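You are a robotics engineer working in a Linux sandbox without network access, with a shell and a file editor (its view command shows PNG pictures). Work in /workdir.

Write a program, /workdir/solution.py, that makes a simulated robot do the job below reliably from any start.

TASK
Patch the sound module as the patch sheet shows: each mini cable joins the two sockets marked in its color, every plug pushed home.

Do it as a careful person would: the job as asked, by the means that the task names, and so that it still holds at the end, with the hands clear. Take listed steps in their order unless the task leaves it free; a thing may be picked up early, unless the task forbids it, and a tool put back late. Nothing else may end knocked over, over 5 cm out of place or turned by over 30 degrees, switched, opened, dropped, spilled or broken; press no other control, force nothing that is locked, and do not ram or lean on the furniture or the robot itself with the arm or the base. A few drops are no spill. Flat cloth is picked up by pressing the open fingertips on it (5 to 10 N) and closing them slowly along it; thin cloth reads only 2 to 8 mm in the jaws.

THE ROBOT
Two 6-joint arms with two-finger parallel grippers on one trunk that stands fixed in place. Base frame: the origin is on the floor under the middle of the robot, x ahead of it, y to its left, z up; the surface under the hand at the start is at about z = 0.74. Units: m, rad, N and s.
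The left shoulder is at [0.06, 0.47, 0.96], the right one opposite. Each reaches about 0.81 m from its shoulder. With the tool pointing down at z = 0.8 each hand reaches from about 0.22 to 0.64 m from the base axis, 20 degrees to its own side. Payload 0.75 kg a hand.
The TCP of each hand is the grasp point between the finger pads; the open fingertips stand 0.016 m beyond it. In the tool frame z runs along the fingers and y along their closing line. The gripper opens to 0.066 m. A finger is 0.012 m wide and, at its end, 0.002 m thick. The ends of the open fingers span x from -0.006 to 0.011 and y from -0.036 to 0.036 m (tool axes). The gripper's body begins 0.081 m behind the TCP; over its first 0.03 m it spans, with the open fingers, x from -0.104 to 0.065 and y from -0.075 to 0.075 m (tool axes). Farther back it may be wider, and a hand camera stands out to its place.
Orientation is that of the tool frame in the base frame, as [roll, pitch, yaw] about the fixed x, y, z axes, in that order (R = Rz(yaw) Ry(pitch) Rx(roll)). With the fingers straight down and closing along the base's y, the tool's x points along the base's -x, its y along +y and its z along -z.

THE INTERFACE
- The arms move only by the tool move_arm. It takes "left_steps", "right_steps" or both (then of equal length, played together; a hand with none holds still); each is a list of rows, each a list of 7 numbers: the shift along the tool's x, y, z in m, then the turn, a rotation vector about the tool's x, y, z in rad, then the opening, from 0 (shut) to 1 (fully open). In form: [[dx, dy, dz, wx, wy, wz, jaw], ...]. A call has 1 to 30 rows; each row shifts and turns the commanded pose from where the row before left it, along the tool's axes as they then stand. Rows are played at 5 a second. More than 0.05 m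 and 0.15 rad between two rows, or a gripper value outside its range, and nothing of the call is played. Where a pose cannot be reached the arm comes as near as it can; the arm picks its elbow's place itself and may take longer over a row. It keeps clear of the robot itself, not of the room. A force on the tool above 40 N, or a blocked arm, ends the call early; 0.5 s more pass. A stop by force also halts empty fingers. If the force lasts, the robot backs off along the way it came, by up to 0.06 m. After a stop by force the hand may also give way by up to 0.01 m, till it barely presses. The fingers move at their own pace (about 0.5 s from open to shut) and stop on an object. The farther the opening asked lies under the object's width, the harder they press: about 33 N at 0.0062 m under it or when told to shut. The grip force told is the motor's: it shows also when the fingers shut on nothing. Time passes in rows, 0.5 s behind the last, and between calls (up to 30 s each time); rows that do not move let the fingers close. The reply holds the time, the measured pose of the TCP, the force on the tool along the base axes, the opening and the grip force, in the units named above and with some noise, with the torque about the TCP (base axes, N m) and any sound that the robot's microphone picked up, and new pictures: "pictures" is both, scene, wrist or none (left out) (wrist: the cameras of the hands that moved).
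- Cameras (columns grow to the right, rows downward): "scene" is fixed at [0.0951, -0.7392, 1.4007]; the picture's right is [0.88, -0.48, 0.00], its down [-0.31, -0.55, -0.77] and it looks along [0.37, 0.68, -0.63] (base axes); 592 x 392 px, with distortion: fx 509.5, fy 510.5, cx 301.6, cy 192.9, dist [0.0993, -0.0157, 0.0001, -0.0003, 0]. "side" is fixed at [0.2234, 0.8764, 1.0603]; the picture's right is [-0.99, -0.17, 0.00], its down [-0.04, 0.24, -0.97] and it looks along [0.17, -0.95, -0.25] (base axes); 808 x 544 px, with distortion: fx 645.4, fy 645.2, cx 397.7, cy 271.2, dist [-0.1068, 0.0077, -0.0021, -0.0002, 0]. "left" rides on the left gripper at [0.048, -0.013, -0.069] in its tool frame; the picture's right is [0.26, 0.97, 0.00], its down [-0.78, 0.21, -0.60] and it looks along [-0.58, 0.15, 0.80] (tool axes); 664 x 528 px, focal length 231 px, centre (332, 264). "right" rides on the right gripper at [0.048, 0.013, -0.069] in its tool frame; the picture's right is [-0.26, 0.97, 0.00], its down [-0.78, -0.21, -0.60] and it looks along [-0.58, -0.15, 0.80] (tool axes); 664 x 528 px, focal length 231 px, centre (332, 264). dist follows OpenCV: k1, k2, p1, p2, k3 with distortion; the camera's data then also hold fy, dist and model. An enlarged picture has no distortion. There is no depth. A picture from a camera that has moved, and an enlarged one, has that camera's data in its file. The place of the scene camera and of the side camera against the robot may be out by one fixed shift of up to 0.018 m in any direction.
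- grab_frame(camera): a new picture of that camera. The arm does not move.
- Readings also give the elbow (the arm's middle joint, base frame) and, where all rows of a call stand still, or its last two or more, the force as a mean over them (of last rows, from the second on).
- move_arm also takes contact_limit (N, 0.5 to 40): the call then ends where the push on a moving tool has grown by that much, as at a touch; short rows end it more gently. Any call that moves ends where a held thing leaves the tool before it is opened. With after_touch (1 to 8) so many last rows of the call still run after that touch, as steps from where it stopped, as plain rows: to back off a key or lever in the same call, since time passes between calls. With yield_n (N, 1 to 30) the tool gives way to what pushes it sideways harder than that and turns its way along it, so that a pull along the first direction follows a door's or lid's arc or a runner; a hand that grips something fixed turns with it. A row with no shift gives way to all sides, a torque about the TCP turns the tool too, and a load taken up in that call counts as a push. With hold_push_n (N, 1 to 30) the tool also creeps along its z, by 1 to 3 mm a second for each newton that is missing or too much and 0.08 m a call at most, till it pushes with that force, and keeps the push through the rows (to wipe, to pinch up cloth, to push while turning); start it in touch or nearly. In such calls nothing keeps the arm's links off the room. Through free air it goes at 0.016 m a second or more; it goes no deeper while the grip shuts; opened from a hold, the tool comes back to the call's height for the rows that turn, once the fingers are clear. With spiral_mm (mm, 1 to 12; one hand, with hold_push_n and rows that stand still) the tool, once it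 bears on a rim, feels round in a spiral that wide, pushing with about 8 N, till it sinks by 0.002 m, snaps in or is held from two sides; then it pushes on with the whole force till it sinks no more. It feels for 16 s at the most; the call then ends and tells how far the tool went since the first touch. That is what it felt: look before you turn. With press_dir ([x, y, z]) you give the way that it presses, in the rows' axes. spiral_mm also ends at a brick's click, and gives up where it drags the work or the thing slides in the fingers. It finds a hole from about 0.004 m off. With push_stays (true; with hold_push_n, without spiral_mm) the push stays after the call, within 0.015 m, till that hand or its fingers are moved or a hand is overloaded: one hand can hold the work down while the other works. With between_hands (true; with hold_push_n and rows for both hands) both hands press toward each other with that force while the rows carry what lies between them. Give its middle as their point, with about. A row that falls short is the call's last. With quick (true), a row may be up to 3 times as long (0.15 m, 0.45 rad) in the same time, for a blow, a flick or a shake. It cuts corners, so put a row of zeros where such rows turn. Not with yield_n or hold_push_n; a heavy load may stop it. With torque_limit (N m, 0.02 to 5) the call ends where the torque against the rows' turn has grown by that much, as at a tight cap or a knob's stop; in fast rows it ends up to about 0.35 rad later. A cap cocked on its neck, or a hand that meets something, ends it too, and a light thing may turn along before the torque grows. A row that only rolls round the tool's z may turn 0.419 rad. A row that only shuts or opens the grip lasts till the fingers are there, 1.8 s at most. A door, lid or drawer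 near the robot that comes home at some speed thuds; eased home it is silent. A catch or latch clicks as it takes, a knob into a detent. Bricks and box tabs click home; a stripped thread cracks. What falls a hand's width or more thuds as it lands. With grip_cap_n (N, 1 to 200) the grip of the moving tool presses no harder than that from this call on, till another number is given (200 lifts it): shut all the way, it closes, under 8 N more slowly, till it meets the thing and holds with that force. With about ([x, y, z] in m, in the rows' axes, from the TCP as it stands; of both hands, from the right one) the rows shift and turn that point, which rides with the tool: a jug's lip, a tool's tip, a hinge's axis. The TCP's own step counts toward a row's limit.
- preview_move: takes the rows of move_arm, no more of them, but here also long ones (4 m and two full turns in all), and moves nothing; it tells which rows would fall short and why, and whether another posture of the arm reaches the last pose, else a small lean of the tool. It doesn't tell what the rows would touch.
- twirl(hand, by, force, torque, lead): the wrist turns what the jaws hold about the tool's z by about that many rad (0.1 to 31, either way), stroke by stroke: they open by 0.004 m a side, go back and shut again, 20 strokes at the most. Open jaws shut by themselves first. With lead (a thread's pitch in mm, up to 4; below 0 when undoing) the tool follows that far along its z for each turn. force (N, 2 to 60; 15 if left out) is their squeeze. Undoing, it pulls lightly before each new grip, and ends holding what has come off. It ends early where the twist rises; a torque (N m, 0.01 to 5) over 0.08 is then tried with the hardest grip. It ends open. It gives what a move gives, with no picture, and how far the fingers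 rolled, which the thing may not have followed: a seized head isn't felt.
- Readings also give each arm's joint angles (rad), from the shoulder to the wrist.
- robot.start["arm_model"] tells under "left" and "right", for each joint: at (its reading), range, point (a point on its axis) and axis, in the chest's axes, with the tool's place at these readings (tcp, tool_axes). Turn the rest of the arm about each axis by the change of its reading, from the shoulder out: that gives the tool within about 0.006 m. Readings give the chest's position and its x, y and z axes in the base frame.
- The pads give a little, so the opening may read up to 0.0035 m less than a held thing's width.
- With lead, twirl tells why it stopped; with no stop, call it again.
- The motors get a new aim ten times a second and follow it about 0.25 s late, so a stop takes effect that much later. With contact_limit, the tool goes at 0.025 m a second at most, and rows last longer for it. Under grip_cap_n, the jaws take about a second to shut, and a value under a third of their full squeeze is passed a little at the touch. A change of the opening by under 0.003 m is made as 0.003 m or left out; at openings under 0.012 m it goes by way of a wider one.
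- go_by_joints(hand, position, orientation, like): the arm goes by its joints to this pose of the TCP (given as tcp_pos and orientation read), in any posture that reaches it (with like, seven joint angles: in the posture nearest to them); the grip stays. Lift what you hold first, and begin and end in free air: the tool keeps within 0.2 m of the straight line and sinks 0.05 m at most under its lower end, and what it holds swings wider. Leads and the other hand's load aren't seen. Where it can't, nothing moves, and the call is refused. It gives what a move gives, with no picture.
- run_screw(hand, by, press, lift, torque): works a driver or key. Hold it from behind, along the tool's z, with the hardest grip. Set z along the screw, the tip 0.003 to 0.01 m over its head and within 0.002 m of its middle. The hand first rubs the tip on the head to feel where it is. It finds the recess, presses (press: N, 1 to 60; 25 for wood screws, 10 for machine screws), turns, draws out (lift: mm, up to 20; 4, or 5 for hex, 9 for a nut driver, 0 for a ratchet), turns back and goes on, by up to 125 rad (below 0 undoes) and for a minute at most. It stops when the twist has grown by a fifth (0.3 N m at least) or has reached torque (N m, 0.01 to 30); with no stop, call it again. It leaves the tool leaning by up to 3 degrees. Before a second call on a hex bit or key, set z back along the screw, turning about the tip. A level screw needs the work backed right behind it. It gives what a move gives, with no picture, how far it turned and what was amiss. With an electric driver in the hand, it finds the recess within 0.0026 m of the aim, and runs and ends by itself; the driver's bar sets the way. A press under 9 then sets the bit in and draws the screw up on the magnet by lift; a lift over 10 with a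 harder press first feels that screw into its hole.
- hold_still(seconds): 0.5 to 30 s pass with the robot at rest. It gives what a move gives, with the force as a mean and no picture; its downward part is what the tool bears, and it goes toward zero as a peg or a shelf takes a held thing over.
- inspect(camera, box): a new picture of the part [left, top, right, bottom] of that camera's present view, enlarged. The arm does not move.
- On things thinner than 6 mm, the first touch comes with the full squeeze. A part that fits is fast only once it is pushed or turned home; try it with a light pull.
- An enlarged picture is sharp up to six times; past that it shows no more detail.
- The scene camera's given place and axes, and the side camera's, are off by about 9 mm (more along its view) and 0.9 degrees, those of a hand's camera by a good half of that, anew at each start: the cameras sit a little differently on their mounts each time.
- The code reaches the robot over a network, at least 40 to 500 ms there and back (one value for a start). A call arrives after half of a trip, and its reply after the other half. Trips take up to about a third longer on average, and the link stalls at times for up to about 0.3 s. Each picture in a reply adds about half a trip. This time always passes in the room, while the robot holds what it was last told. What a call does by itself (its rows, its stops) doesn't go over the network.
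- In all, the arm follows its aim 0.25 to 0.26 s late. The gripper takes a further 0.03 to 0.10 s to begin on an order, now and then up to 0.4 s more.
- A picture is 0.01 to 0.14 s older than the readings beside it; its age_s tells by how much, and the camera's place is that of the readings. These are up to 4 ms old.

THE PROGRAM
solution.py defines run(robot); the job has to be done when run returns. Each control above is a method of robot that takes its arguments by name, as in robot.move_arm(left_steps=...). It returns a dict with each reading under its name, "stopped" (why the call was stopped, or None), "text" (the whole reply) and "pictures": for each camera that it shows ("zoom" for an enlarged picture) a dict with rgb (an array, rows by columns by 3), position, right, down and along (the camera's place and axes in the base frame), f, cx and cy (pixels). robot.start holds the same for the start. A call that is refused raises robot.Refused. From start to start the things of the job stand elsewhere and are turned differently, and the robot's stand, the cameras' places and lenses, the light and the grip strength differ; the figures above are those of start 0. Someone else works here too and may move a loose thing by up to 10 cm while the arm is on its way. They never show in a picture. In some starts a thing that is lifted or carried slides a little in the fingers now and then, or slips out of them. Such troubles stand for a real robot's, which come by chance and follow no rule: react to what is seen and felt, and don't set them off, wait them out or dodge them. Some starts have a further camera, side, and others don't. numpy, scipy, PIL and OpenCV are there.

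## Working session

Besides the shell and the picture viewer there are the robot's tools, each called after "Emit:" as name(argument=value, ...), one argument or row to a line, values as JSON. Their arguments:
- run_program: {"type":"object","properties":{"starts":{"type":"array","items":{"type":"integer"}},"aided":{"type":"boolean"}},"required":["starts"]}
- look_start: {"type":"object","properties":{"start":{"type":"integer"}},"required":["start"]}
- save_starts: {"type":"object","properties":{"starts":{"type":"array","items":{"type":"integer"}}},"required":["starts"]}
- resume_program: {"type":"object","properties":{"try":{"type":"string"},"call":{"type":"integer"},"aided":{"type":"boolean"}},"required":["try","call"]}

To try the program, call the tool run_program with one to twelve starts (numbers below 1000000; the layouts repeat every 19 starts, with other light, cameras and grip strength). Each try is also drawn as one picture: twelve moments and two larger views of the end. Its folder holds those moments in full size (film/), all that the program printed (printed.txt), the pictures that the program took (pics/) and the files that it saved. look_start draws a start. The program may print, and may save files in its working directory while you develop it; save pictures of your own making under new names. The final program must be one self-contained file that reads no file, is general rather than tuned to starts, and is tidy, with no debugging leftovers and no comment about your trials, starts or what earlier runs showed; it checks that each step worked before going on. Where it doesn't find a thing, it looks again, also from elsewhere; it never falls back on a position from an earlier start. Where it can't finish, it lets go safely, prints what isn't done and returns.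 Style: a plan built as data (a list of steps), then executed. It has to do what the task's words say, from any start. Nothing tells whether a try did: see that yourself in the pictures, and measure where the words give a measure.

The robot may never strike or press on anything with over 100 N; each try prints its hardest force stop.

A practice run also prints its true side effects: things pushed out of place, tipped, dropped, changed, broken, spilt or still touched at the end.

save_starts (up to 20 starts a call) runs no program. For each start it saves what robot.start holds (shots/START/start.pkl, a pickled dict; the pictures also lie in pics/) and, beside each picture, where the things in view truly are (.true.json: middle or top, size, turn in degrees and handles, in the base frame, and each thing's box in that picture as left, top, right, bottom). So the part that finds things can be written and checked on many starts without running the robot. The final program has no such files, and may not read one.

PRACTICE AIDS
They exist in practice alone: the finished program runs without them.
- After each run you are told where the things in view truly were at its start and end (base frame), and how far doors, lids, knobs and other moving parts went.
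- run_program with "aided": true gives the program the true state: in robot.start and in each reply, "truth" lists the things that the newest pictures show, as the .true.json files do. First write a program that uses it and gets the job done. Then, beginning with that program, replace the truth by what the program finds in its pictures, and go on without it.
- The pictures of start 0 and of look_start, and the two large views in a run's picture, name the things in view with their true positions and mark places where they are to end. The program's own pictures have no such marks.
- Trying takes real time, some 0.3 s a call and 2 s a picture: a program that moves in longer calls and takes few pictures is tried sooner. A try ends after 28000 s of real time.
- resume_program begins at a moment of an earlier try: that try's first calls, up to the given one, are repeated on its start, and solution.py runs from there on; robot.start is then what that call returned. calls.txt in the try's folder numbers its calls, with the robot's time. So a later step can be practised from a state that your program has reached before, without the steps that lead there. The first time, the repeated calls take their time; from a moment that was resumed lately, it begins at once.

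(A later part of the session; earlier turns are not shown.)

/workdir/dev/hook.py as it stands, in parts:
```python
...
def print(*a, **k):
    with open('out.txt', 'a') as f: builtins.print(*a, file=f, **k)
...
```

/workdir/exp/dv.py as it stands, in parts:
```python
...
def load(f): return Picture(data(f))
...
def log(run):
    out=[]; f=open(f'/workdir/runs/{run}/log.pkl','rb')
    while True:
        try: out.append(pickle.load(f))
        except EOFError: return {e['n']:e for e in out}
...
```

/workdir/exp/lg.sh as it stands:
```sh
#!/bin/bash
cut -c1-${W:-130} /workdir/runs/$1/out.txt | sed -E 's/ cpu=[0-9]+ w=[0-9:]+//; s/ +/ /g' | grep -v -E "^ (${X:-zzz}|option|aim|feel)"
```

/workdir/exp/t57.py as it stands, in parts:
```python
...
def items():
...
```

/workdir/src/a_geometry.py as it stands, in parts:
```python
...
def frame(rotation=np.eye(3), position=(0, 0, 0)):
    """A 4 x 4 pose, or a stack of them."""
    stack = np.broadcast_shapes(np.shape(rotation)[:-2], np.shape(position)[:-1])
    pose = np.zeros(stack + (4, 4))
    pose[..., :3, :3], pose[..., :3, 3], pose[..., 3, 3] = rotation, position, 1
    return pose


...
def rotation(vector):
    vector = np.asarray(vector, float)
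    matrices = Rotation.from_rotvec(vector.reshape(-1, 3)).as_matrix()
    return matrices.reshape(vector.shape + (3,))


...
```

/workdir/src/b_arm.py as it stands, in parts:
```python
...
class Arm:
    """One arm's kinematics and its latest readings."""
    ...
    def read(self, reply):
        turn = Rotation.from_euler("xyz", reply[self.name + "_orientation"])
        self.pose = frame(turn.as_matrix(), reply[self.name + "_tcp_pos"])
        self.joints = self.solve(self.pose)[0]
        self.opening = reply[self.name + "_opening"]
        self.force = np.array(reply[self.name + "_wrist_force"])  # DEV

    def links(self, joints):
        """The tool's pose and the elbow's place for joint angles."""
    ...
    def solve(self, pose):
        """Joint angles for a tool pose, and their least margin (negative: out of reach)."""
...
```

View /workdir/v/a.png

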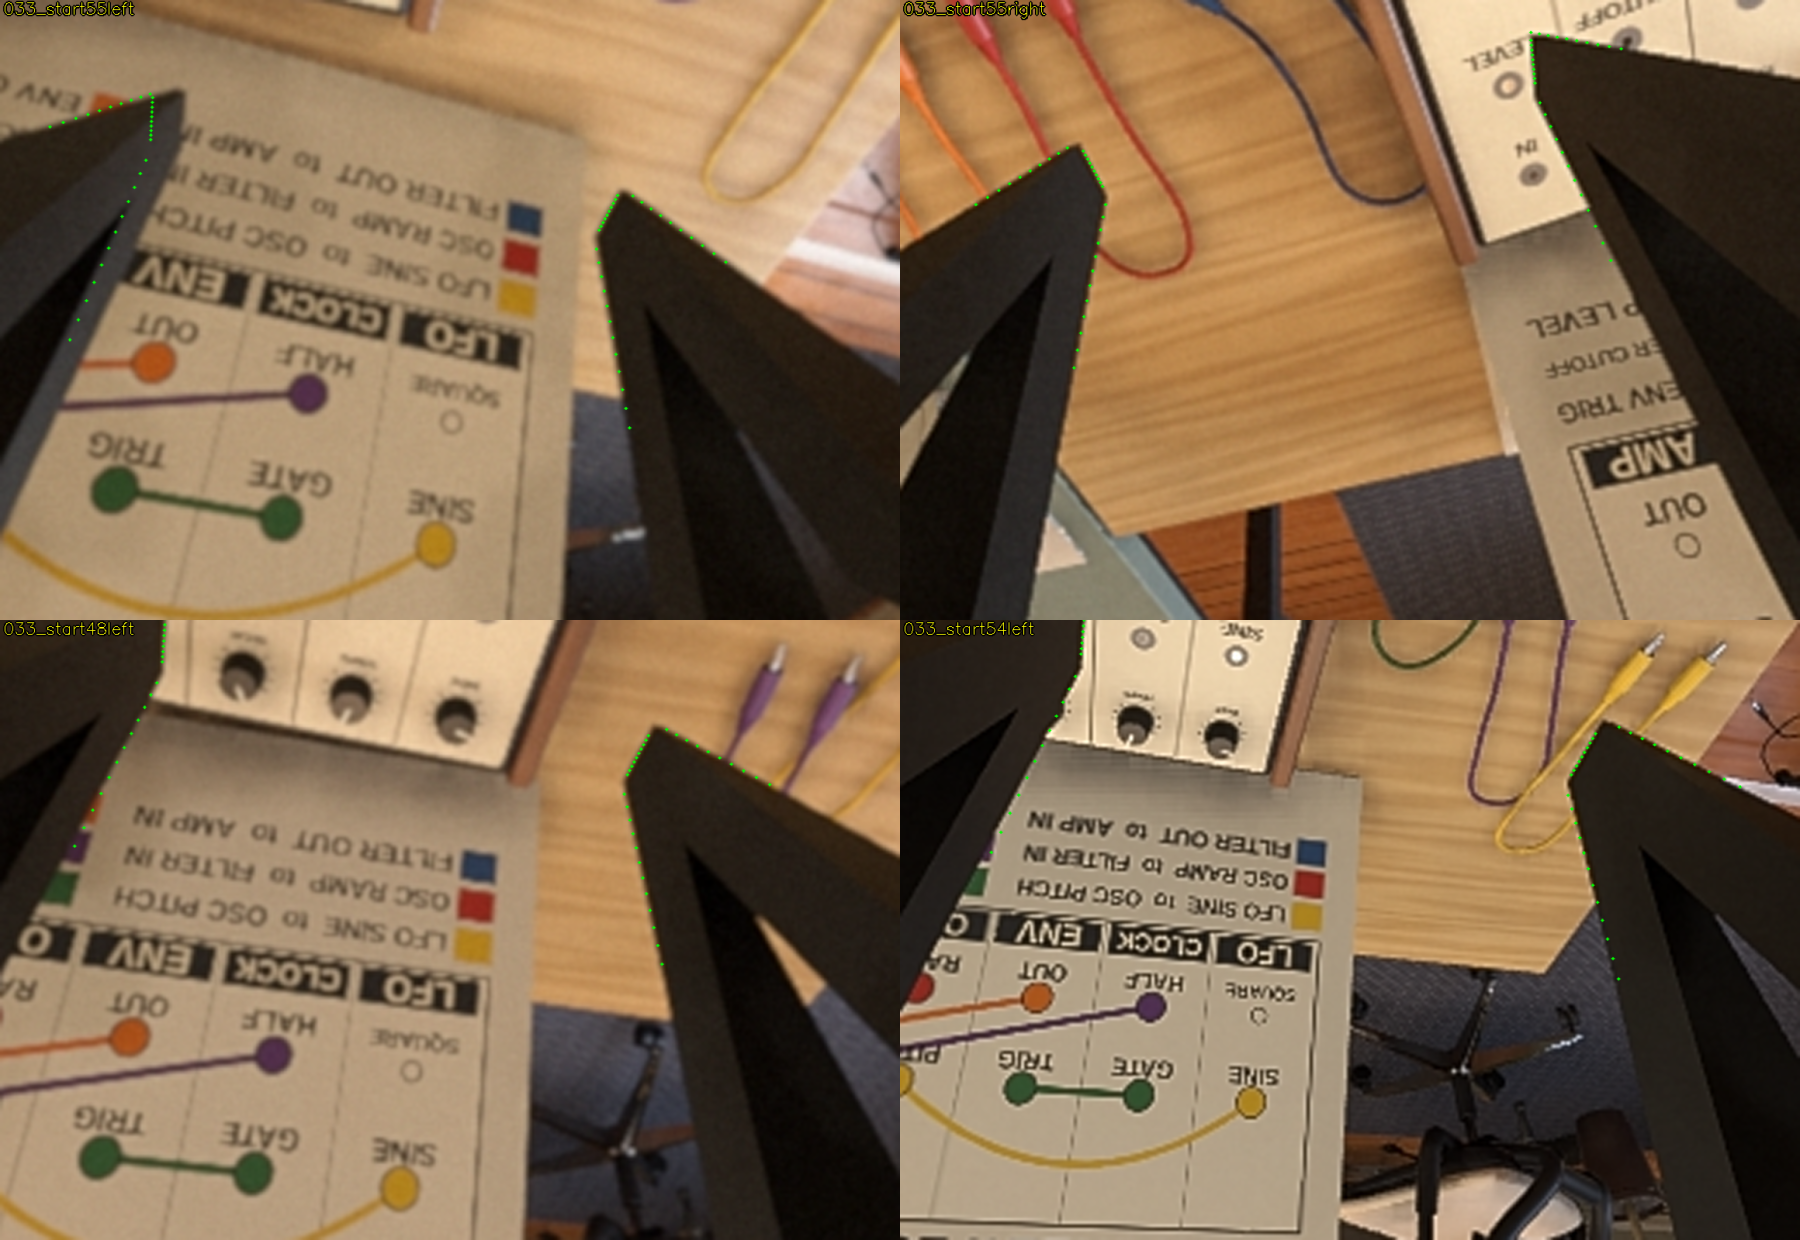

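```bash
cd /workdir; W=170 X="grip|over|flanks|home|approach|resting|shut" exp/lg.sh 033_start58 | awk '/pick blue/{p=1} p' | head -90
```

```text
[277 t=392] pick blue
 pick [inf, 0.81, inf, 5.62] right [ 0.302 -0.344 0.737] 85.0 0.024499999999999997
 STOPPED 287 stopped in row 4 (right hand): the force on the tool passed its limit at 40 N (the readings are from after the stop); the commanded pose is now the measure
 touch 10.1 short 7.3 0.7597 [-0.3 0.9 5.2]
[290 t=408] swivel right
 swivel 0.0102 [-1.8 -6.8 14.9]
[295 t=417] lift right
[298 t=428] take_hanging left
[311 t=444] spread
[314 t=450] hover ('right', (2, 5), 48)
 hover 2.9 [ 0.29 0.48 2.19 1.86 0.65 -2.56]
 panel [19.9 15.3 5.5] 304 0.85
[316 t=455] enter ('right', (2, 5), 48)
 pin [ 0.7 0.1 26.5] [0.3 0.2] 128 0.68 [-4.5 -1.4 1. ] 3
 pin [-0.7 0.2 8.8] [-1.4 -1.2] 112 0.64 [-2.9 -1.6 2.2] 4
 crossing 0
 try -0.3 [0. 0. 0.] 1.5
 pin [2.1 0.5 9.3] [-1.9 -1.4] 102 0.62 [-1.9 -1. 1.6] 5
 pin [ 4.9 0. 10.2] [-1.8 -1.5] 99 0.58 [-0.9 -0.5 0.8] 6
 pin [ 4.4 1.3 11.1] [-2. -1.6] 107 0.64 [-0.1 0. 1.8] 7
 pin [ 1.9 -0.5 8.4] [-2.5 -2.2] 109 0.65 [-4. -1.7 1.1] 8
 pin [ 4.2 -0.1 10.2] [-2.1 -1.8] 103 0.63 [-1.3 -0.4 1.2] 9
 pin [ 5. 0. 10.6] [-2. -1.8] 104 0.61 [0.1 1.3 1.7] 9
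 standing 0.96 [ 1.8 1.8 -3.4] [1.5 4.5] rim 3.5 held [ 0.2 -0.1 -3.9] [-3.2 -2.6 4.2]
 drive 5 False [-1.5 -0.6 -4.1] [5.6 5. 0.8]
 standing 0.93 [ 0.8 0.8 -6.9] [-1.1 1.7] rim 6.7 held [-0.1 -0.4 -7.1] [5.6 5. 0.8]
[336 t=474] push_home ('right', (2, 5), 48)
[337 t=476] take_standing ('right', (2, 5), 48)
 standing 1.3 [ 0.2 -0. -7.2] [-1.9 -1.2] rim 6.7 held [ 1.9 -0.5 -8.8] [ 3.7 0.8 -2.7]
 regrip [ 0.6 1.9 -0.1]
 HEARD 343 heard: snap
 drive 30 True [ 0. -0.6 -6.9] [-2.8 -0.1 0.1]
 standing 0.94 [ -1. -1.6 -14.4] [-3.7 -3.5] rim 14.2 held [ -2. 1.5 -14.3] [-2.8 -0.1 0.1]
[347 t=487] hover ('left', (0, 4), 48)
 hover 2.7 [-1.23 1.07 0.93 0.84 0.38 -1.07]
 panel [ 1.3 -4.6 10. ] 201 0.75
[350 t=494] enter ('left', (0, 4), 48)
 pin [-3.5 -2.7 40.6] [-0.3 -0.9] 142 0.63 [ 1.7 25.7 0.1] 2
 pin [-1.6 -4.8 18.4] [ 0.4 -0.9] 142 0.65 [ 1.7 22.6 4. ] 2
 pin [-1.6 -3.4 14.1] [ 0. -0.9] 135 0.65 [3.5 9. 2. ] 2
 pin [-4.2 -0.7 8.4] [ 0.2 -0. ] 143 0.68 [4.4 5.9 2.7] 2
 crossing 0
 try -0.3 [0. 0. 0.] 1.5
 pin [-1.7 -2.6 11.6] [ 0.8 -1.2] 134 0.66 [ 1.8 13.7 3.5] 2
 pin [-0.3 -3.5 12.7] [ 1.4 -1.6] 134 0.65 [ 1.2 14.9 3.6] 2
 pin [-0.6 -3.2 12.2] [ 1.4 -1.6] 131 0.63 [2.5 8.8 3.2] 2
 pin [-1. -3. 11.6] [ 1.3 -1.6] 137 0.65 [ 3.3 10.5 2.7] 2
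 pin [-1.2 -2.7 11.2] [ 1.1 -1.7] 137 0.65 [3.3 4.8 1.9] 2
 pin [-0.7 -2.9 11.7] [ 1.4 -1.9] 135 0.66 [3.6 6.3 3.2] 2
 standing 0.61 [-4. -5.9 -4.2] [-0.5 -3.2] rim 4.4 held [-6. -3.3 -0. ] [ 0.5 13.8 7.7]
 unsure 0.39 0.004
 try -0.3 [ 0. -0. -0.] 1.5
 pin [-6. -5.5 7.2] [ 0.6 -1.8] 136 0.63 [ 2.4 10.1 0.3] 2
 pin [-5.8 -4.2 7.2] [ 0.9 -2.6] 140 0.65 [ 3.8 -0.2 -0.4] 2
 pin [-4.7 -4.3 10.3] [ 1.4 -3.6] 149 0.67 [ 2.5 1. -0.9] 2
 pin [-4.2 -3.8 11.9] [ 1.5 -4. ] 150 0.68 [ 1. 3.8 -0.2] 2
 pin [-0.9 -4.9 17. ] [ 2.3 -5.2] 151 0.65 [ 0.9 -0.7 -1.3] 2
 pin [-2.6 -3.8 16.9] [ 2.2 -5.1] 159 0.68 [ 0. 5.1 -0.5] 2
 standing 0.75 [ 1.6 -5.4 -3. ] [ 3.6 -7.6] rim 3.2 held [-2.5 -1.9 1.3] [-1.3 6. 2. ]
 try -1.5 [-1.2 0.9 0.6] 2.0
 pin [ 0.2 -6.3 18.5] [ 2.6 -5.7] 156 0.68 [ 1.3 1. -1. ] 2
 pin [-5.9 -1.5 10.4] [ 0.7 -4. ] 153 0.66 [0.2 0.6 0.5] 2
 pin [-3.8 -2.6 14. ] [ 1.2 -4.9] 152 0.66 [-0.1 -0.5 0.6] 2
 pin [-4.3 -2.1 13.9] [ 1.2 -5. ] 159 0.68 [ 2.3 -4.4 -1.5] 2
 pin [-4.5 -1.7 15.4] [ 1.6 -5.3] 158 0.68 [0.4 0. 0. ] 2
 pin [-1.5 -2.8 19.9] [ 2.3 -6.2] 159 0.64 [ 0.6 -0.9 -0.6] 2
 standing 0.83 [-0.2 -1.7 -4.4] [-0.7 -5.5] rim 4.6 held [-2.3 0.8 0.1] [-1.9 8. 2.8]
 pin [-3.8 -1.4 32.3] [ 0.2 -0.3] 151 0.66 [-1.7 11.5 2. ] 2
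 pin [ 0.9 -1. 9.4] [ 0.2 -0. ] 144 0.64 [-2. 8.8 1.8] 2
 crossing 0
 try 0.9 [-0.2 0.1 0.1] 1.5
 pin [ 1.2 -2.9 9.7] [ 0.3 -0.5] 149 0.66 [ 1.4 -1.3 2.4] 2
 standing 0.88 [ 0.8 -1.4 -3. ] [-2. -3.1] rim 2.6 held [ 3.4 -1.1 0. ] [-1.3 4.5 5.1]
 try -0.3 [-0. 0. 0.] 1.5
 pin [ 3.1 -3.2 12. ] [ 0.5 -0.9] 144 0.62 [-0.3 0.1 -0.6] 2
 pin [ 0.6 -1.5 9.1] [-0.1 -0. ] 147 0.63 [-1.1 1.9 -0.4] 2
 standing 0.89 [ 1.4 -2. -3.3] [-1.9 -2.2] rim 2.6 held [ 2.7 -1.2 0. ] [-1. 7.8 4.3]
 try -2.7 [-0. 0. 0.] 1.5
 pin [ 6.4 -5.9 19.8] [ 0.6 -0.9] 150 0.63 [-1.1 8.4 0.4] 2
 pin [-3.7 -1.4 10.2] [-2.2 1.9] 140 0.63 [-0.6 9.2 0.8] 2
 pin [-2.4 -1.8 11.6] [-1.9 1.5] 138 0.63 [-0.7 1. 0.5] 2
 standing 0.86 [ 0.2 -0.6 -3. ] [ 0. -0.8] rim 2.9 held [ 0.2 0.2 -3.2] [-2.8 10.5 3.6]
 drive 5 False [-0.7 0.8 -4.8] [-0.2 9.4 3.9]
 standing 0.83 [-1.3 -0.6 -7.5] [-3.9 -0.5] rim 7.3 held [ 0.1 0.3 -7.8] [-0.2 9.4 3.9]
[425 t=569] push_home ('left', (0, 4), 48)
 drive 30 False [-0.6 0.8 -6.2] [-1.8 13. 4.7]
 standing 0.67 [ -3.3 0.1 -13.9] [-5.3 -0.8] rim 14.2 held [ 0.3 0.2 -14.6] [-1.8 13. 4.7]
 standing 0.68 [ -2.7 0.2 -14.3] [-6.4 0. ] rim 14.2 held [ 0.5 0.2 -14.6] [-1.8 13. 4.7]
[431 t=577] pick red
 pick [inf, 1.42, inf, 7.47] right [ 0.395 -0.35 0.743] 85.0 0.024499999999999997
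```

```bash
cd /workdir; W=170 X="grip|over|flanks|home|approach|resting|shut" exp/lg.sh 033_start50 | awk '/pick blue/{p=1} p' | head -90
```

```text
[227 t=317] pick blue
 pick [inf, 0.37, inf, 0.39] right [ 0.328 -0.347 0.733] 85.0 0.024499999999999997
 touch 8.4 short 5.6 0.7561 [-12.1 -4.7 25.2]
[238 t=328] swivel right
 swivel 0.0109 [-1.1 -4. 13.4]
[243 t=337] lift right
[246 t=348] take_hanging left
[259 t=363] spread
[262 t=370] hover ('right', (2, 5), 48)
 hover 2.03 [ 0.23 0.66 1.9 1.91 0.73 -2.51]
 panel [-27.1 20.8 3.9] 249 0.81
[264 t=375] enter ('right', (2, 5), 48)
 pin [ 2.3 -3.1 27.4] [-0.1 -0.5] 141 0.66 [-4. -1. 1.4] 3
 pin [-0.3 -0.3 6.4] [-0.9 -0.5] 140 0.66 [-0.4 -0.2 2. ] 4
 crossing 0
 try -0.3 [0. 0. 0.] 1.5
 pin [2.9 1.5 9. ] [-0.7 -0. ] 144 0.65 [-2.4 -1.6 2.5] 5
 standing 1.11 [ 1.3 2.1 -1.1] [-0.4 3.4] rim 1.0 held [ 1.1 1.3 -1.3] [-6.4 -5.1 6.8]
 drive 5 False [-1.4 -0.8 -6.7] [-4.5 -3. 11.3]
 standing 1.12 [ 1.3 2.3 -1.1] [-0.8 2.7] rim 0.9 held [ 1.5 2.1 -1.4] [-4.5 -3. 11.3]
 try -0.3 [0. 0. 0.] 1.5
 pin [ 7.9 5.9 18.5] [1.2 1.7] 124 0.65 [-1.5 -0.3 1.8] 5
 pin [2.2 0.6 7. ] [-0. -1.3] 141 0.68 [-1. -0.8 0.8] 5
 standing 1.1 [-0.6 -0.5 -1.3] [-2.9 -3.6] rim 0.9 held [ 0.4 1.1 -1.6] [ 0.7 -0.8 2.4]
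 drive 5 False [-0.7 -1.1 -6.4] [6.9 4.1 1.7]
 standing 1.08 [ 0.6 0.8 -4.8] [ 0.1 -0.9] rim 4.5 held [ 0.5 1.3 -5.1] [6.9 4.1 1.7]
[282 t=396] push_home ('right', (2, 5), 48)
 drive 5 False [-0.6 -1.1 -2.9] [5.2 3. 2.9]
[284 t=399] take_standing ('right', (2, 5), 48)
 standing 1.16 [ 0.1 -0.1 -7. ] [-1.3 -2.9] rim 6.2 held [0.6 3.6 1.9] [ 0.7 -0.6 -2.6]
 regrip [-4.1 -0.2 -2.7]
 regrip [0. 0.1 1. ]
 HEARD 292 heard: snap
 drive 30 True [ 0.1 0.1 -8.2] [-14.9 -7.4 8.5]
 standing 0.89 [ -1.1 -1.7 -14.2] [-2.5 -2.8] rim 14.5 held [ 0.4 0.5 -15.7] [-14.9 -7.4 8.5]
[296 t=412] hover ('left', (0, 4), 48)
 hover 2.72 [-1.07 1.11 0.85 0.71 0.35 -0.96]
 panel [11.6 11.2 -9.9] 245 0.9
[299 t=419] enter ('left', (0, 4), 48)
 pin [ 7.1 -4.2 29.8] [-0. 0.6] 174 0.77 [-4.9 9.5 1.1] 3
 pin [-2.2 0.1 4.8] [-1.4 -1.1] 180 0.75 [ 5.4 -10.5 -3.2] 4
 crossing 0
 try -0.3 [0. 0. 0.] 1.5
 pin [-0.3 -2.6 9.1] [-1.2 -1.8] 177 0.74 [ 2.1 -3.8 -3.6] 5
 pin [ 1.6 -1. 10.4] [-1.3 -1.7] 177 0.74 [ 1.5 -1.9 -2.5] 6
 standing 1.03 [ 0.9 -1.2 0.1] [-2.7 -1.4] rim -0.7 held [ 2.8 -1.9 -0.5] [-3.2 4.1 5.2]
 try -0.3 [ 0.8 -0.4 -0.4] 1.5
 pin [ 5.8 -4.7 9.6] [-0.2 -2.6] 174 0.73 [ 4.1 -7.7 -3.1] 6
 pin [ 0.4 -0.2 2. ] [-2.6 -1.1] 180 0.77 [ 0.4 -0.2 -1.6] 6
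 pin [ 1.5 -1.7 16.6] [-1.8 -1.8] 182 0.73 [ 2.4 -2.5 -0.3] 6
 pin [ 1.7 -4.2 18.4] [-1.5 -2.5] 177 0.73 [-0.6 1.8 0.9] 6
 pin [ 3.3 -4.7 21.4] [-1. -2.5] 175 0.73 [-3.8 6. 0.4] 6
 pin [ 5. -4.2 23.3] [-0.9 -2.8] 184 0.76 [-2.5 5. 0.4] 6
 standing 1.0 [ 0.5 -1. -0.2] [-0.6 -1.4] rim 0.0 held [ 3.4 -2.9 -2.1] [-4.2 4.7 3.9]
 pin [ 1. 1. 32.1] [-0.3 0. ] 181 0.77 [ 5.1 -11. -3. ] 6
 pin [-5.9 2.7 8.7] [-7.9 3.9] 182 0.75 [-1.3 2.8 2.4] 1
 pin [-7.8 -4.9 7.6] [-0.7 0.1] 201 0.85 [ 4.4 -5.6 -5.5] 2
 pin [-0.4 -2. 10.3] [-0.2 -0.3] 188 0.76 [ 3.3 -6.1 -4. ] 3
 crossing 0
 try -1.5 [ 0.8 -0.4 -0.4] 1.5
 pin [-0.3 -1.8 10.6] [-0.1 -0.4] 192 0.78 [ 1.7 -1.7 -2.4] 4
 pin [ 2.2 -1.5 13. ] [ 0.5 -0.9] 187 0.77 [ 2. -3.6 -2.6] 5
 pin [ 1.3 -2.5 13.4] [ 0.5 -0.9] 190 0.76 [ 2.1 -5.4 -4.3] 6
 standing 1.09 [-0.5 0.3 -4.6] [ 0.2 -0.8] rim 4.7 held [-0.6 0.8 -4.6] [-1.6 0.7 1.6]
[340 t=460] push_home ('left', (0, 4), 48)
 drive 5 False [ 0.5 -0.5 -3.4] [-2.5 6.5 5.2]
[342 t=463] take_standing ('left', (0, 4), 48)
 standing 0.31 [-0.2 -0.1 -6.4] [-1.9 -4. ] rim 6.4 held [-35.7 5.5 -6.2] [-2.1 1.7 -2.2]
 unsure 1.0 0.008
blue: the blue plug no longer stands in its socket
[344 t=465] recover blue
[346 t=468] pick blue
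 pick [inf, 23.85, inf, 21.34] right [ 0.525 -0.16 0.74 ] 125.0 0.024499999999999997
blue: no blue plug was found within reach
[375 t=511] recover blue
[375 t=511] pick blue
 pick [inf, inf, inf, inf] left [ 0.716 -0.132 0.709] 75.0 0.0215
 pick [inf, 50.33, inf, inf] right [ 0.598 -0.07 0.723] 75.0 0.0305
blue: no blue plug was found within reach
[404 t=554] recover blue
[404 t=554] pick blue
 pick [inf, 40.74, inf, 42.06] right [ 0.533 -0.016 0.721] 115.0 0.024499999999999997
 pick [inf, inf] left [0.613 0.057 0.712] 75.0 0.0215
blue: no blue plug was found within reach
[433 t=599] recover blue
[433 t=599] pick blue
 pick [inf, 3.89] right [ 0.494 -0.152 0.777] 75.0 0.024499999999999997
 not seen 0.025
 not seen 0.045
 not seen 0.07
```

```bash
cd /workdir; W=170 X="grip|over|flanks|home|approach|resting|shut" exp/lg.sh 033_start56 | awk '/pick blue/{p=1} p' | head -100
```

```text
[347 t=476] pick blue
 pick [inf, 0.47, inf, 1.33] right [ 0.423 -0.295 0.738] 85.0 0.024499999999999997
 touch 9.2 short 3.1 0.7558 [-6.1 -2.3 13.3]
[358 t=488] swivel right
 swivel 0.0077 [-3.2 -3.4 8. ]
[363 t=498] lift right
[366 t=511] take_hanging left
[379 t=525] spread
[382 t=531] hover ('right', (2, 5), 48)
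 hover 2.43 [ 0.35 0.65 1.91 1.92 0.69 -2.5 ]
 panel [ 4.7 6.3 -2.6] 216 0.71
[384 t=535] enter ('right', (2, 5), 48)
 pin [ 0.2 -0.3 27. ] [-1.3 -3.3] 129 0.53 [-4.5 -2.3 1.3] 3
 pin [ 0.1 -0.5 8.7] [-0.2 -0.3] 113 0.52 [1.8 0. 0.3] 4
 crossing 0
 try -0.3 [0. 0. 0.] 1.5
 pin [ 2.4 1.4 11.5] [-0.3 0.6] 117 0.55 [-2.4 -1.4 2.8] 5
 standing 1.04 [ 0.6 1.4 -2.1] [0.1 2.7] rim 2.3 held [ 0.3 0.8 -2.3] [0.1 0.6 3.3]
 drive 5 False [-0.7 -0.3 -5.7] [-4. -3.1 5.2]
 standing 1.0 [-0. 0.3 -7.4] [-2.3 0. ] rim 7.2 held [ 0.5 1. -7.5] [-4. -3.1 5.2]
[394 t=546] push_home ('right', (2, 5), 48)
[395 t=547] take_standing ('right', (2, 5), 48)
 standing 1.24 [ 0.5 0.5 -7.5] [-1. -0.7] rim 7.0 held [ -0.3 -2.5 -11.9] [-0.9 -0.1 -1.5]
 regrip [2.4 0.9 0.9]
 regrip [ 1.6 -0.1 0.1]
 HEARD 403 heard: snap
 drive 30 True [ 0.2 0.1 -6.8] [-5.3 -2.8 3.7]
 standing 0.85 [ -0.5 -1.4 -14.7] [-2.2 -3.9] rim 14.5 held [ -0.2 0.1 -16. ] [-5.3 -2.8 3.7]
[407 t=559] hover ('left', (0, 4), 48)
 hover 3.87 [-1.18 1.05 0.95 0.97 0.68 -1.31]
 panel [ 8.8 -3.9 -0.6] 280 0.8
[410 t=565] enter ('left', (0, 4), 48)
 pin [-8.7 -6.3 32.3] [-0. 0.3] 165 0.65 [ 3. 28.5 0.2] 2
 pin [-3.5 -8. 16.1] [ 0.5 -0.5] 149 0.68 [ 6.1 10.1 3.3] 2
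 pin [-5.5 -5.7 9.9] [-0.2 -0.5] 147 0.65 [ 7.4 -1.3 -0.5] 2
 pin [-5.7 -4.6 9. ] [-0.1 -0.4] 149 0.65 [ 7.4 -2.6 -0.2] 2
 crossing 0
 try -0.3 [0. 0. 0.] 1.5
 pin [-3. -5.5 13.9] [ 1.4 -1.4] 146 0.65 [ 2.5 7.9 -1.3] 2
 pin [-0. -6.9 19.9] [ 2.8 -2.5] 169 0.69 [ 2.7 1.5 -1.2] 2
 pin [-1. -6.3 20.4] [ 2.8 -2.4] 174 0.7 [ 1.7 4.2 -2.1] 2
 pin [-0.1 -7.1 23.1] [ 3.4 -3.2] 178 0.71 [ 2.7 1.8 -3. ] 2
 pin [-0.1 -6.8 26. ] [ 4.1 -3.6] 177 0.69 [ 1.6 1.5 -2.3] 2
 pin [ 0.3 -6.3 28.6] [ 4.6 -3.7] 176 0.68 [ 0.1 2.3 -1.7] 2
 standing 0.81 [ 1. -2.1 0.3] [ 1.1 -0.1] rim -0.4 held [-1.1 -2.3 -1.1] [-1.1 12.9 3.9]
 drive 5 False [ 2.2 1.2 -6.9] [-0.5 7.8 3.3]
 standing 0.74 [-0.3 -4.1 -2. ] [ 0.6 -1.3] rim 2.1 held [ 4. -4.8 -0.6] [-0.5 7.8 3.3]
 pin [-4.6 -2.1 30.3] [-0.2 -0.2] 154 0.64 [-1.4 2.5 -2.8] 2
 pin [-0.3 -1.2 11.1] [-0.2 -0.3] 161 0.66 [-3.1 8.9 0.9] 2
 crossing 0
 try -0.3 [0. 0. 0.] 1.5
 pin [ 1.8 -2.6 11.5] [ 0.5 -0.6] 159 0.65 [-1.4 4.3 1.7] 2
 pin [ 1.1 -2.2 10.4] [0.4 0. ] 156 0.64 [-1.6 6.2 2.3] 2
 standing 0.83 [-1.1 -0.7 -2.4] [-0.4 1.2] rim 2.6 held [ 1.5 -1.4 -0.8] [0.7 0.8 3.7]
 try -1.5 [ 1.1 -0.2 -0.5] 1.5
 pin [ 3.4 -4.2 13.2] [ 0.9 -1.1] 161 0.65 [ 2.4 -4.8 -0.6] 2
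 pin [-0.3 -2.2 8.9] [-0.4 -0.4] 166 0.67 [ 0.9 -1.3 -0.5] 2
 pin [ 1. -2. 9.9] [ 0.1 -0.5] 162 0.68 [-0.2 0.4 0.8] 2
 standing 0.83 [-0.4 -0.8 -0.1] [-2.9 0.7] rim -0.3 held [ 0.7 -1. -0.6] [-0.7 3.2 7.7]
 try 0.9 [ 0.9 -0.2 -0.4] 1.5
 pin [ 1.7 -3.1 7.8] [ 0.4 -0.3] 166 0.67 [ 2.5 -3.8 -0.3] 2
 pin [ 3. -1.3 7.8] [ 0.8 -0.1] 153 0.65 [-0.5 2.9 0.8] 2
 pin [ 2.1 -1.4 7.3] [ 0.5 -0. ] 152 0.63 [-0.3 0.7 -0.4] 2
 pin [ 2.1 -2.4 7.8] [ 0.5 -0.2] 161 0.65 [ 1.3 -1.1 0.7] 2
 standing 0.84 [-1.3 -0.3 -2.7] [0.2 1. ] rim 3.1 held [ 2.6 -1.1 -0.7] [-1.7 7.3 2.8]
 try -0.3 [ 1. -0.2 -0.5] 1.5
 pin [ 4.6 -5. 14.2] [ 1.5 -0.7] 162 0.66 [ 2.3 -5. 0.7] 2
 pin [ 1. -0.6 9.7] [-0. 0.1] 153 0.63 [-1.9 5.8 0.4] 2
 pin [ 1.7 -2.3 11.5] [0.3 0.2] 154 0.64 [-1.8 5. 0.2] 2
 standing 0.8 [-0. -0.7 -3. ] [2.2 0.6] rim 3.4 held [ 3.3 -1.4 -0.4] [ 1.6 -1.4 2.1]
 try -2.7 [ 0.7 -0.1 -0.3] 1.5
 pin [ 6.4 -6.2 19.4] [ 1.7 -1.5] 150 0.64 [ 2.3 -4. 0.3] 2
 pin [-1.8 -0.7 10. ] [-1.5 -0.4] 156 0.62 [ 1.4 -1.6 0.4] 2
 pin [-0.7 -1.8 10. ] [-0.8 -0.2] 148 0.65 [ 2.9 -5.6 0. ] 2
 standing 0.92 [ 0.1 0.7 -0.6] [0.8 0.6] rim 0.7 held [-1.2 0.8 -0.4] [-2.5 6. 5.3]
 try 2.1 [ 0.6 -0.1 -0.3] 1.5
 pin [-0.9 -1.5 11.1] [-0.6 -0.1] 165 0.69 [1. 0.6 0.4] 2
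 pin [ 4.4 -4.3 17.2] [ 2.1 -1.2] 141 0.6 [ 1.4 -1.6 0.2] 3
 standing 0.83 [ 0.8 0.1 -0.8] [-0.2 1.2] rim 0.5 held [ 3.4 -0.5 -0.6] [-0.3 3.2 3. ]
blue: the blue plug did not find its socket
[485 t=635] recover blue
[490 t=641] hover ('left', (0, 4), 48)
 hover 4.87 [-1.09 1.03 0.86 0.38 0.67 -0.61]
 panel [-0.5 -9.6 -0.4] 252 0.78
[493 t=646] enter ('left', (0, 4), 48)
 pin [-8.3 -2.9 29.5] [-3.1 0.1] 127 0.55 [-3. 21.1 0. ] 2
 pin [ 1.7 -5.1 12.6] [ 2.3 -1.1] 104 0.5 [3.6 7. 2. ] 3
 pin [-7.5 -2.3 6.9] [-3.2 0.3] 109 0.55 [-2.4 18.2 1.5] 4
 pin [ 0.8 -3.5 11.1] [ 5. -1.4] 106 0.52 [ 6.6 -5.8 -1.7] 5
 crossing 0
 try -0.3 [0. 0. 0.] 1.5
 pin [-1.1 -2.4 10. ] [ 4.7 -1. ] 99 0.52 [-0.4 6.2 -3.5] 6
 pin [ 1.7 -4.1 13.5] [ 4.5 -1.5] 108 0.52 [ 5.6 -4.2 -1.7] 7
 pin [-0.8 -3. 12.7] [ 3.6 -1.1] 105 0.53 [ 0.1 3.8 -1.7] 8
 pin [ 0.5 -3.7 14.8] [ 3.1 -0.8] 111 0.52 [ 3.7 0.3 -2.4] 9
 pin [ 0.6 -3.3 15.6] [ 2.1 -0.1] 116 0.55 [ 4.3 -5.1 -2.5] 9
 pin [ 1.2 -3.6 16.2] [ 2.5 -0.4] 112 0.55 [ 2.9 -2.3 -1.7] 9
 standing 0.79 [-1.1 -0. -3.4] [0.5 2.7] rim 3.9 held [ 0.1 -1.3 -0.3] [-5.6 15.2 5.6]
 try -0.3 [ 0.3 -0.1 -0.2] 1.5
 pin [ 1.7 -3.6 9.4] [2.8 0.1] 110 0.55 [-0.7 11.3 1.3] 9
```

```bash
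cd /workdir; awk '/^\[347 /{p=1} p' runs/033_start58/out.txt | cut -c1-170 | sed -E 's/ +/ /g' | head -50; awk '/^\[298 /{p=1} p' runs/033_start58/out.txt | cut -c1-170 | sed -E 's/ +/ /g' | head -16
```

```text
[347 t=487 cpu=49 w=03:59:34] hover ('left', (0, 4), 48)
 hover 2.7 [-1.23 1.07 0.93 0.84 0.38 -1.07]
 panel [ 1.3 -4.6 10. ] 201 0.75
[350 t=494 cpu=50 w=04:00:54] enter ('left', (0, 4), 48)
 grip 0.97 gain 0.08 back 28.7 depth 10.6 [50.9 1. ]
 pin [-3.5 -2.7 40.6] [-0.3 -0.9] 142 0.63 [ 1.7 25.7 0.1] 2
 grip 0.93 gain 0.15 back 31.4 depth 9.6 [41.2 2.3]
 pin [-1.6 -4.8 18.4] [ 0.4 -0.9] 142 0.65 [ 1.7 22.6 4. ] 2
 grip 0.96 gain 0.14 back 33.3 depth 12.1 [36.7 2.6]
 pin [-1.6 -3.4 14.1] [ 0. -0.9] 135 0.65 [3.5 9. 2. ] 2
 grip 0.92 gain 0.12 back 32.9 depth 11.6 [37.6 2.2]
 pin [-4.2 -0.7 8.4] [ 0.2 -0. ] 143 0.68 [4.4 5.9 2.7] 2
 crossing 0
 try -0.3 [0. 0. 0.] 1.5
 aim [ 4.3 -1. ] 8.4 [ 0. 19. -0. 72.1 1.6 -75.6] 1.2
 grip 0.93 gain 0.09 back 31.5 depth 10.1 [40. 2.9]
 pin [-1.7 -2.6 11.6] [ 0.8 -1.2] 134 0.66 [ 1.8 13.7 3.5] 2
 aim [1.9 0.2] 11.6 [ 0. 18.6 -0. 24.5 4.8 -28.2] 1.2
 grip 0.97 gain 0.13 back 31.5 depth 9.7 [39.2 2.2]
 pin [-0.3 -3.5 12.7] [ 1.4 -1.6] 134 0.65 [ 1.2 14.9 3.6] 2
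 aim [0.5 0.9] 12.1 [ 0. 16.9 0. -4.9 5.9 0.6] 1.2
 grip 0.94 gain 0.14 back 31.2 depth 8.7 [39.6 3. ]
 pin [-0.6 -3.2 12.2] [ 1.4 -1.6] 131 0.63 [2.5 8.8 3.2] 2
 aim [0.8 0.8] 12.1 [ 0. 17. 0. 1.4 5.5 -5.4] 1.2
 grip 0.91 gain 0.12 back 31.9 depth 9.9 [38.8 2.5]
 pin [-1. -3. 11.6] [ 1.3 -1.6] 137 0.65 [ 3.3 10.5 2.7] 2
 aim [1.2 0.7] 11.6 [ 0. 16.7 0. 7.7 5.8 -11.8] 1.2
 grip 0.96 gain 0.14 back 32.1 depth 10.5 [38.6 2.9]
 pin [-1.2 -2.7 11.2] [ 1.1 -1.7] 137 0.65 [3.3 4.8 1.9] 2
 aim [1.4 0.5] 11.2 [ 0. 16.9 0. 13.4 5.3 -17.1] 1.2
 grip 0.92 gain 0.13 back 31.4 depth 9.3 [39.6 2.5]
 pin [-0.7 -2.9 11.7] [ 1.4 -1.9] 135 0.66 [3.6 6.3 3.2] 2
 aim [0.9 0.6] 11.7 [ 0. 16.8 -0. 5.5 4.7 -8.9] 1.2
 standing 0.61 [-4. -5.9 -4.2] [-0.5 -3.2] rim 4.4 held [-6. -3.3 -0. ] [ 0.5 13.8 7.7]
 unsure 0.39 0.004
 try -0.3 [ 0. -0. -0.] 1.5
 aim [5.8 3.5] -0.0 [ 0. 2.5 -0. 34.4 29.6 -55.7] 1.2
 grip 0.93 gain 0.02 back 28.5 depth 10.1 [51.1 1.5]
 pin [-6. -5.5 7.2] [ 0.6 -1.8] 136 0.63 [ 2.4 10.1 0.3] 2
 aim [6.1 4. ] 7.2 [ 0. 12.1 0. 33. 32.4 -56.4] 1.08
 grip 0.88 gain 0.02 back 28.9 depth 11.0 [50.8 2.5]
 pin [-5.8 -4.2 7.2] [ 0.9 -2.6] 140 0.65 [ 3.8 -0.2 -0.4] 2
 aim [5.8 2.7] 7.2 [ 0. 14.3 -0. 43.3 25.9 -60.9] 1.08
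 grip 0.81 gain 0.03 back 28.5 depth 10.3 [51.2 2.8]
 pin [-4.7 -4.3 10.3] [ 1.4 -3.6] 149 0.67 [ 2.5 1. -0.9] 2
 aim [4.8 2.2] 10.3 [ 0. 18.3 -0. 35.4 21.9 -49.4] 1.08
 grip 0.8 gain 0.02 back 28.5 depth 10.4 [52. 2.4]
 pin [-4.2 -3.8 11.9] [ 1.5 -4. ] 150 0.68 [ 1. 3.8 -0.2] 2
 aim [4.3 1.3] 11.9 [ 0. 21.7 -0. 39.9 16.6 -48.8] 1.08
 grip 0.77 gain 0.01 back 27.1 depth 3.9 [48.4 0.4]
[298 t=428 cpu=44 w=03:53:47] take_hanging left
 approach -10 28 0.051 [-0.56 -0.1 1.86 -0.94 1.06 0.79] [0.314 0.02 0.973] [ 0. -0. -1.]
 approach -10 35 0.049 [-0.68 -0.09 2.02 -0.97 0.87 0.85] [0.292 0.056 0.945] [ 0.11 0.09 -0.99]
 home [-60.3 -6.7 50.4] 3.8 [ 0.12 0.04 -0.99] [ 4.2 -2.6 0.4]
 home [-18.7 -3.1 10.7] 0.9 [ 0.12 0.03 -0.99] [ 0. -0.2 2.5]
 home [ 1.3 0.5 -2.5] 0.1 [ 0.12 0.04 -0.99] [-2.7 3.5 0.2]
 shut 0.0092 [-0.8 1.4 1.1]
 grip 1.15 gain 0.63 back 28.2 depth 9.5 [52.8 2.2]
[311 t=444 cpu=46 w=03:55:05] spread
 grip 1.26 gain 0.02 back 28.8 depth 11.1 [52.2 3. ]
 grip 1.02 gain 0.14 back 22.1 depth 1.8 [52.8 0.6]
[314 t=450 cpu=46 w=03:55:33] hover ('right', (2, 5), 48)
 hover 2.9 [ 0.29 0.48 2.19 1.86 0.65 -2.56]
 panel [19.9 15.3 5.5] 304 0.85
[316 t=455 cpu=47 w=03:55:52] enter ('right', (2, 5), 48)
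 grip 0.98 gain 0.05 back 20.0 depth -2.0 [48.7 -1.2]
```

```bash
cd /workdir; cat > exp/t92.py <<'E'
import re,glob,collections,numpy as np
S=collections.defaultdict(list)
for d in sorted(glob.glob('runs/03[13]_start*')):
    T=open(d+'/out.txt').read().split('\n')
    cur=None; hov=None
    for l in T:
        m=re.match(r'\[(\d+) t=(\d+).*?\] (\w+) ?(.*)',l)
        if m:
            if cur: cur['dt']=int(m[2])-cur['t']; cur['next']=m[3]; S[cur['key']].append(cur); cur=None
            if m[3]=='enter': cur=dict(t=int(m[2]),key=m[4][:m[4].rindex(',')],tries=0,run=d[5:],q=hov)
        elif l.strip().startswith('hover'): hov=l.strip()[6:]
        elif cur and l.strip().startswith('try'): cur['tries']+=1
for k,v in sorted(S.items()):
    print(k,len(v),'dt',np.mean([c['dt'] for c in v]).round(),'tries',[c['tries'] if c['next']=='push_home' else -c['tries'] for c in v])
for c in S["('left', (0, 4)"]: print(c['run'],c['dt'],c['tries'],c['next'],c['q'])
E
python3 exp/t92.py
```

```text
('left', (0, 1) 23 dt 16.0 tries [1, 1, 1, 1, 2, 1, 1, 1, 1, 0, 1, 1, 1, 1, 1, 1, 1, 1, 2, 1, 2, 1, 1]
('left', (0, 2) 18 dt 11.0 tries [1, 1, 1, 1, 1, 0, 0, 0, 0, 2, 1, 1, 1, 1, 1, 1, 1, 1]
('left', (0, 3) 25 dt 15.0 tries [1, 1, 1, 1, 1, 1, 1, 1, 1, 1, 1, 1, 1, 1, 1, 1, 1, 1, 1, 1, 1, 1, 1, 1, 1]
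('left', (0, 4) 25 dt 36.0 tries [1, 6, -7, 1, 1, 2, -7, -7, 1, 3, 1, 4, 1, 1, 1, 3, 1, 1, 1, 1, -7, 2, 1, 6, 4]
('left', (1, 0) 25 dt 14.0 tries [1, 2, 1, 1, 1, 1, 1, 1, 1, 1, 1, 2, 1, 2, 1, 1, 1, 1, 1, 2, 1, 1, 1, 1, 1]
('left', (1, 1) 24 dt 13.0 tries [1, 1, 2, 1, 1, 1, 1, 1, 1, 1, 1, 1, 1, 1, 1, 1, 1, 1, 1, 1, 1, 1, 1, 1]
('right', (1, 2) 26 dt 18.0 tries [-7, 2, 1, 1, 1, 1, 1, 1, 1, 1, -7, 1, 1, 1, 1, 1, 1, 1, 1, 1, 1, 1, 1, 1, 1, 1]
('right', (1, 3) 24 dt 13.0 tries [2, 1, 1, 1, 1, 1, 1, 1, 1, 1, 1, 1, 1, 1, 1, 1, 1, 1, 1, 1, 1, 1, 2, 1]
('right', (1, 4) 21 dt 13.0 tries [1, 1, 1, 1, 1, 2, 1, 1, 1, 1, 1, 1, 1, 1, 1, 1, 1, 1, 1, 1, 1]
('right', (1, 5) 21 dt 16.0 tries [1, 1, -1, -1, -1, -1, 1, -1, -1, 1, 1, 1, 1, 3, 1, 1, 1, 1, 1, 1, 2]
('right', (2, 4) 25 dt 18.0 tries [1, 2, 1, -7, 1, 1, 1, 1, 1, 1, 1, 1, 1, 1, 1, 6, 1, 1, 1, 1, 1, 1, 1, 1, 1]
('right', (2, 5) 23 dt 15.0 tries [1, -2, 1, -1, 1, 1, 1, 1, 1, 1, 1, 1, 1, 1, 2, 1, 1, 1, 1, 1, 1, 1, 1]
031_start36 20 1 push_home 1.68 [-1.23  0.73  1.58  1.15  0.96 -2.22]
031_start37 92 6 push_home 3.9 [-1.15  1.04  0.89  0.74  0.66 -1.1 ]
031_start38 105 7 recover 2.79 [-1.16  1.    1.01  0.95  0.86 -1.66]
031_start38 20 1 push_home 3.85 [-1.17  0.93  1.28  1.5   0.69 -2.02]
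031_start39 12 1 push_home 2.24 [-1.22  1.06  0.92  0.79  0.39 -1.  ]
031_start40 33 2 push_home 1.64 [-1.27  0.86  1.32  1.13  0.93 -2.04]
031_start41 66 7 recover 2.51 [-1.09  0.92  1.19  1.06  0.75 -1.73]
031_start41 56 7 recover 2.32 [-1.11  0.96  1.12  1.04  0.85 -1.73]
031_start42 20 1 push_home 1.67 [-1.25  0.87  1.28  1.08  0.92 -1.97]
031_start43 47 3 push_home 1.56 [-1.06  0.83  1.39  1.18  0.82 -1.94]
031_start44 14 1 push_home 2.72 [-1.18  0.97  1.09  1.01  0.78 -1.61]
031_start45 49 4 push_home 1.94 [-1.13  0.9   1.35  1.27  1.05 -2.09]
031_start46 12 1 push_home 1.88 [-1.22  1.05  0.89  0.6   0.46 -0.79]
031_start47 10 1 push_home 2.35 [-0.84  0.56  1.99 -1.7   0.68  2.38]
033_start49 13 1 push_home 4.47 [-1.32  0.83  1.38  1.22  0.62 -1.82]
033_start50 41 3 push_home 2.72 [-1.07  1.11  0.85  0.71  0.35 -0.96]
033_start51 18 1 push_home 1.61 [-1.16  0.86  1.35  1.2   0.84 -1.91]
033_start52 8 1 push_home 4.21 [-1.14  1.07  0.88  0.89  0.61 -1.31]
033_start53 11 1 push_home 2.28 [-1.31  0.88  1.27  1.03  1.09 -2.05]
033_start54 11 1 push_home 2.67 [-1.12  0.9   1.23  1.11  0.56 -1.46]
033_start56 70 7 recover 3.87 [-1.18  1.05  0.95  0.97  0.68 -1.31]
033_start56 30 2 push_home 4.87 [-1.09  1.03  0.86  0.38  0.67 -0.61]
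033_start57 15 1 push_home 2.99 [-1.17  1.    1.04  1.04  0.85 -1.67]
033_start58 75 6 push_home 2.7 [-1.23  1.07  0.93  0.84  0.38 -1.07]
033_start60 45 4 push_home 1.52 [-1.09  0.88  1.23  1.04  0.75 -1.66]
```

```bash
cd /workdir; cat > exp/t93.py <<'E'
from dv import *
import re
run,a,b,k=sys.argv[1],int(sys.argv[2]),int(sys.argv[3]),int(sys.argv[4])
L=log(run)
np.set_printoptions(precision=1, suppress=True, linewidth=190)
for n in range(a,b):
    e,p=L[n],L[n-1]
    if e['name']!='move_arm' or n+1 not in L: continue
    # snapshots are taken before the reply is read: the state after call n is in entry n+1
    A0,A1=e['arms'][k],L[n+1]['arms'][k]
    rows=np.array(e['kw'].get(A0['name']+'_steps',[]))
    if not len(rows): continue
    arm=Arm(A0['name'],pickle.load(open(f'runs/{run}/start.pkl','rb')))
    pose=arm.links(A0['joints']+A0['lead'])[0]
    for r in rows: pose=pose@frame(rotation(r[3:6]),r[:3])
    cmd=arm.solve(pose)[0]
    print(n,len(rows),'lead',A0['lead']*1e3,'cmd-q0',(cmd-A0['joints'])*1e3,'moved',(A1['joints']-A0['joints'])*1e3,'tcp',(A1['pose']-A0['pose'])[:3,3]*1e3,A1['force'])
E
python3 exp/t93.py 033_start58 349 385 0
```

```text
349 12 lead [-2.5 20.6  7.5  0.8 -4.  -3. ] cmd-q0 [ -70.2 -123.8  146.1 -167.2 -105.1  925.4] moved [ -38.1  -76.7  154.9 -141.3  -99.2  921.2] tcp [-51.1   0.1 -16.3] [11.2 -0.9 -6.5]
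351 4 lead [ -2.5 -23.2   5.2  -3.   -4.    3. ] cmd-q0 [  23.6  131.9 -135.3  131.9  -16.2  -54.8] moved [  12.4   91.  -131.3  116.3   -1.4  -49.5] tcp [ 21.4 -18.2   0. ] [ 1.7 25.7  0.1]
353 2 lead [ 2.5 25.8 -6.   3.  -4.  -3. ] cmd-q0 [  7.   79.8  -8.2  74.6 -25.9 -74.2] moved [  0.8  45.9 -14.2  59.8 -21.7 -55.7] tcp [  1.2  -2.2 -21. ] [ 1.7 22.6  4. ]
355 1 lead [ 2.5 25.8 -6.   3.  -4.  -3. ] cmd-q0 [ 6.9 30.3 22.2 -4.5 -7.7  2.5] moved [  1.6   4.2   6.3   9.3  -5.3 -17.3] tcp [ 0.4  1.3 -4.7] [3.5 9.  2. ]
357 1 lead [ 2.5 25.8  7.5 -3.  -2.4  3. ] cmd-q0 [  5.   28.6  12.7 -11.4   8.5  16.5] moved [-2.4  0.3 12.8 -0.9 -3.7  8.6] tcp [-2.9  1.6 -5.5] [4.4 5.9 2.7]
359 2 lead [ 2.5 25.8  5.9 -3.   4.   3. ] cmd-q0 [ -0.   25.8   0.   75.1   5.6 -78.6] moved [ -1.7  -0.6   3.5  60.4  -0.7 -65.3] tcp [ 1.7 -0.9  3.3] [ 1.8 13.7  3.5]
361 2 lead [ 1.7 26.3 -0.5  4.7  5.3 -4.4] cmd-q0 [  0.   25.7   0.   27.5   8.8 -31.2] moved [ -3.4   5.6  -7.7  31.9  10.5 -33.5] tcp [ 0.9 -0.9  1.2] [ 1.2 14.9  3.6]
363 2 lead [-0.6 23.1 -5.3  1.6  2.3 -0.7] cmd-q0 [ 0.  23.1  0.  -7.9  9.9  3.6] moved [ -1.8   0.6  -0.1   5.4   5.5 -11. ] tcp [-0.3  0.3 -0.2] [2.5 8.8 3.2]
365 2 lead [ 1.8 22.5  0.1 -4.3  4.4  3.6] cmd-q0 [ 0.  22.5 -0.   4.4  9.5 -8.4] moved [-0.1  0.5 -0.5 -4.   0.6  3.6] tcp [-0.2  0.1 -0.5] [ 3.3 10.5  2.7]
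367 2 lead [ 0.1 22.   0.5  4.4  5.9 -5.1] cmd-q0 [  0.   22.    0.   10.7   9.8 -14.8] moved [ -1.2  -0.7   3.7   9.6   1.3 -17.1] tcp [-0.4  0.4 -0.4] [3.3 4.8 1.9]
369 2 lead [ 1.2 22.7 -3.7  1.   5.5 -1.7] cmd-q0 [  0.   22.7  -0.   16.4   9.3 -20.1] moved [ -1.6   1.6  -1.4  17.7   4.7 -19.5] tcp [ 0.4 -0.2  0.7] [3.6 6.3 3.2]
371 10 lead [ 1.6 21.1  1.4  1.6  4.5 -1.6] cmd-q0 [-0.  51.6  0.  16.6 -8.  -7.4] moved [ -6.1  21.8 -10.5  -8.9  -2.8   9.9] tcp [ -4.9  -1.5 -11.7] [ 0.5 13.8  7.7]
373 4 lead [  6.1  29.8  10.5  25.6  -5.3 -17.3] cmd-q0 [ -0.  -10.3   0.    3.   -4.   -3. ] moved [  0.4  -6.8 -10.9 -26.7   7.   17.3] tcp [ 0.7 -1.5  7.1] [ 2.4 10.1  0.3]
375 2 lead [-0.4  3.4 -6.1 -1.3  2.   1.7] cmd-q0 [ -0.    3.4   0.   36.   36.4 -59.4] moved [ -6.7  -0.9   7.6  49.1  17.1 -71.1] tcp [-0.4  1.3  0.8] [ 3.8 -0.2 -0.4]
377 2 lead [-0.3  4.3  5.4  1.   5.3 -1.3] cmd-q0 [ -0.    4.3   0.   46.3  29.9 -63.9] moved [ -6.4  -0.4   0.   44.1  20.5 -62.7] tcp [0.4 0.3 3.5] [ 2.5  1.  -0.9]
379 2 lead [-0.6  4.7 -0.   2.2  5.5 -1.2] cmd-q0 [ -0.    4.7   0.   38.4  25.9 -52.4] moved [ -4.1  -0.3   0.4  23.8  16.2 -37.4] tcp [0.4 0.8 1.9] [ 1.   3.8 -0.2]
381 2 lead [ 0.1  5.  -0.4  4.6  5.6 -5. ] cmd-q0 [  0.    5.   -0.   42.9  20.6 -51.8] moved [ -2.4   0.5  -3.8  45.1  15.7 -56.3] tcp [ 2.5 -0.3  5.2] [ 0.9 -0.7 -1.3]
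383 2 lead [ 2.4  4.5  3.8  0.8  4.9 -1.6] cmd-q0 [ 0.   4.5 -0.  -6.2 13.7 -7.5] moved [-5.3  0.  -2.3 -6.3 17.1 -1.3] tcp [-1.5  0.9  0.3] [ 0.   5.1 -0.5]
```

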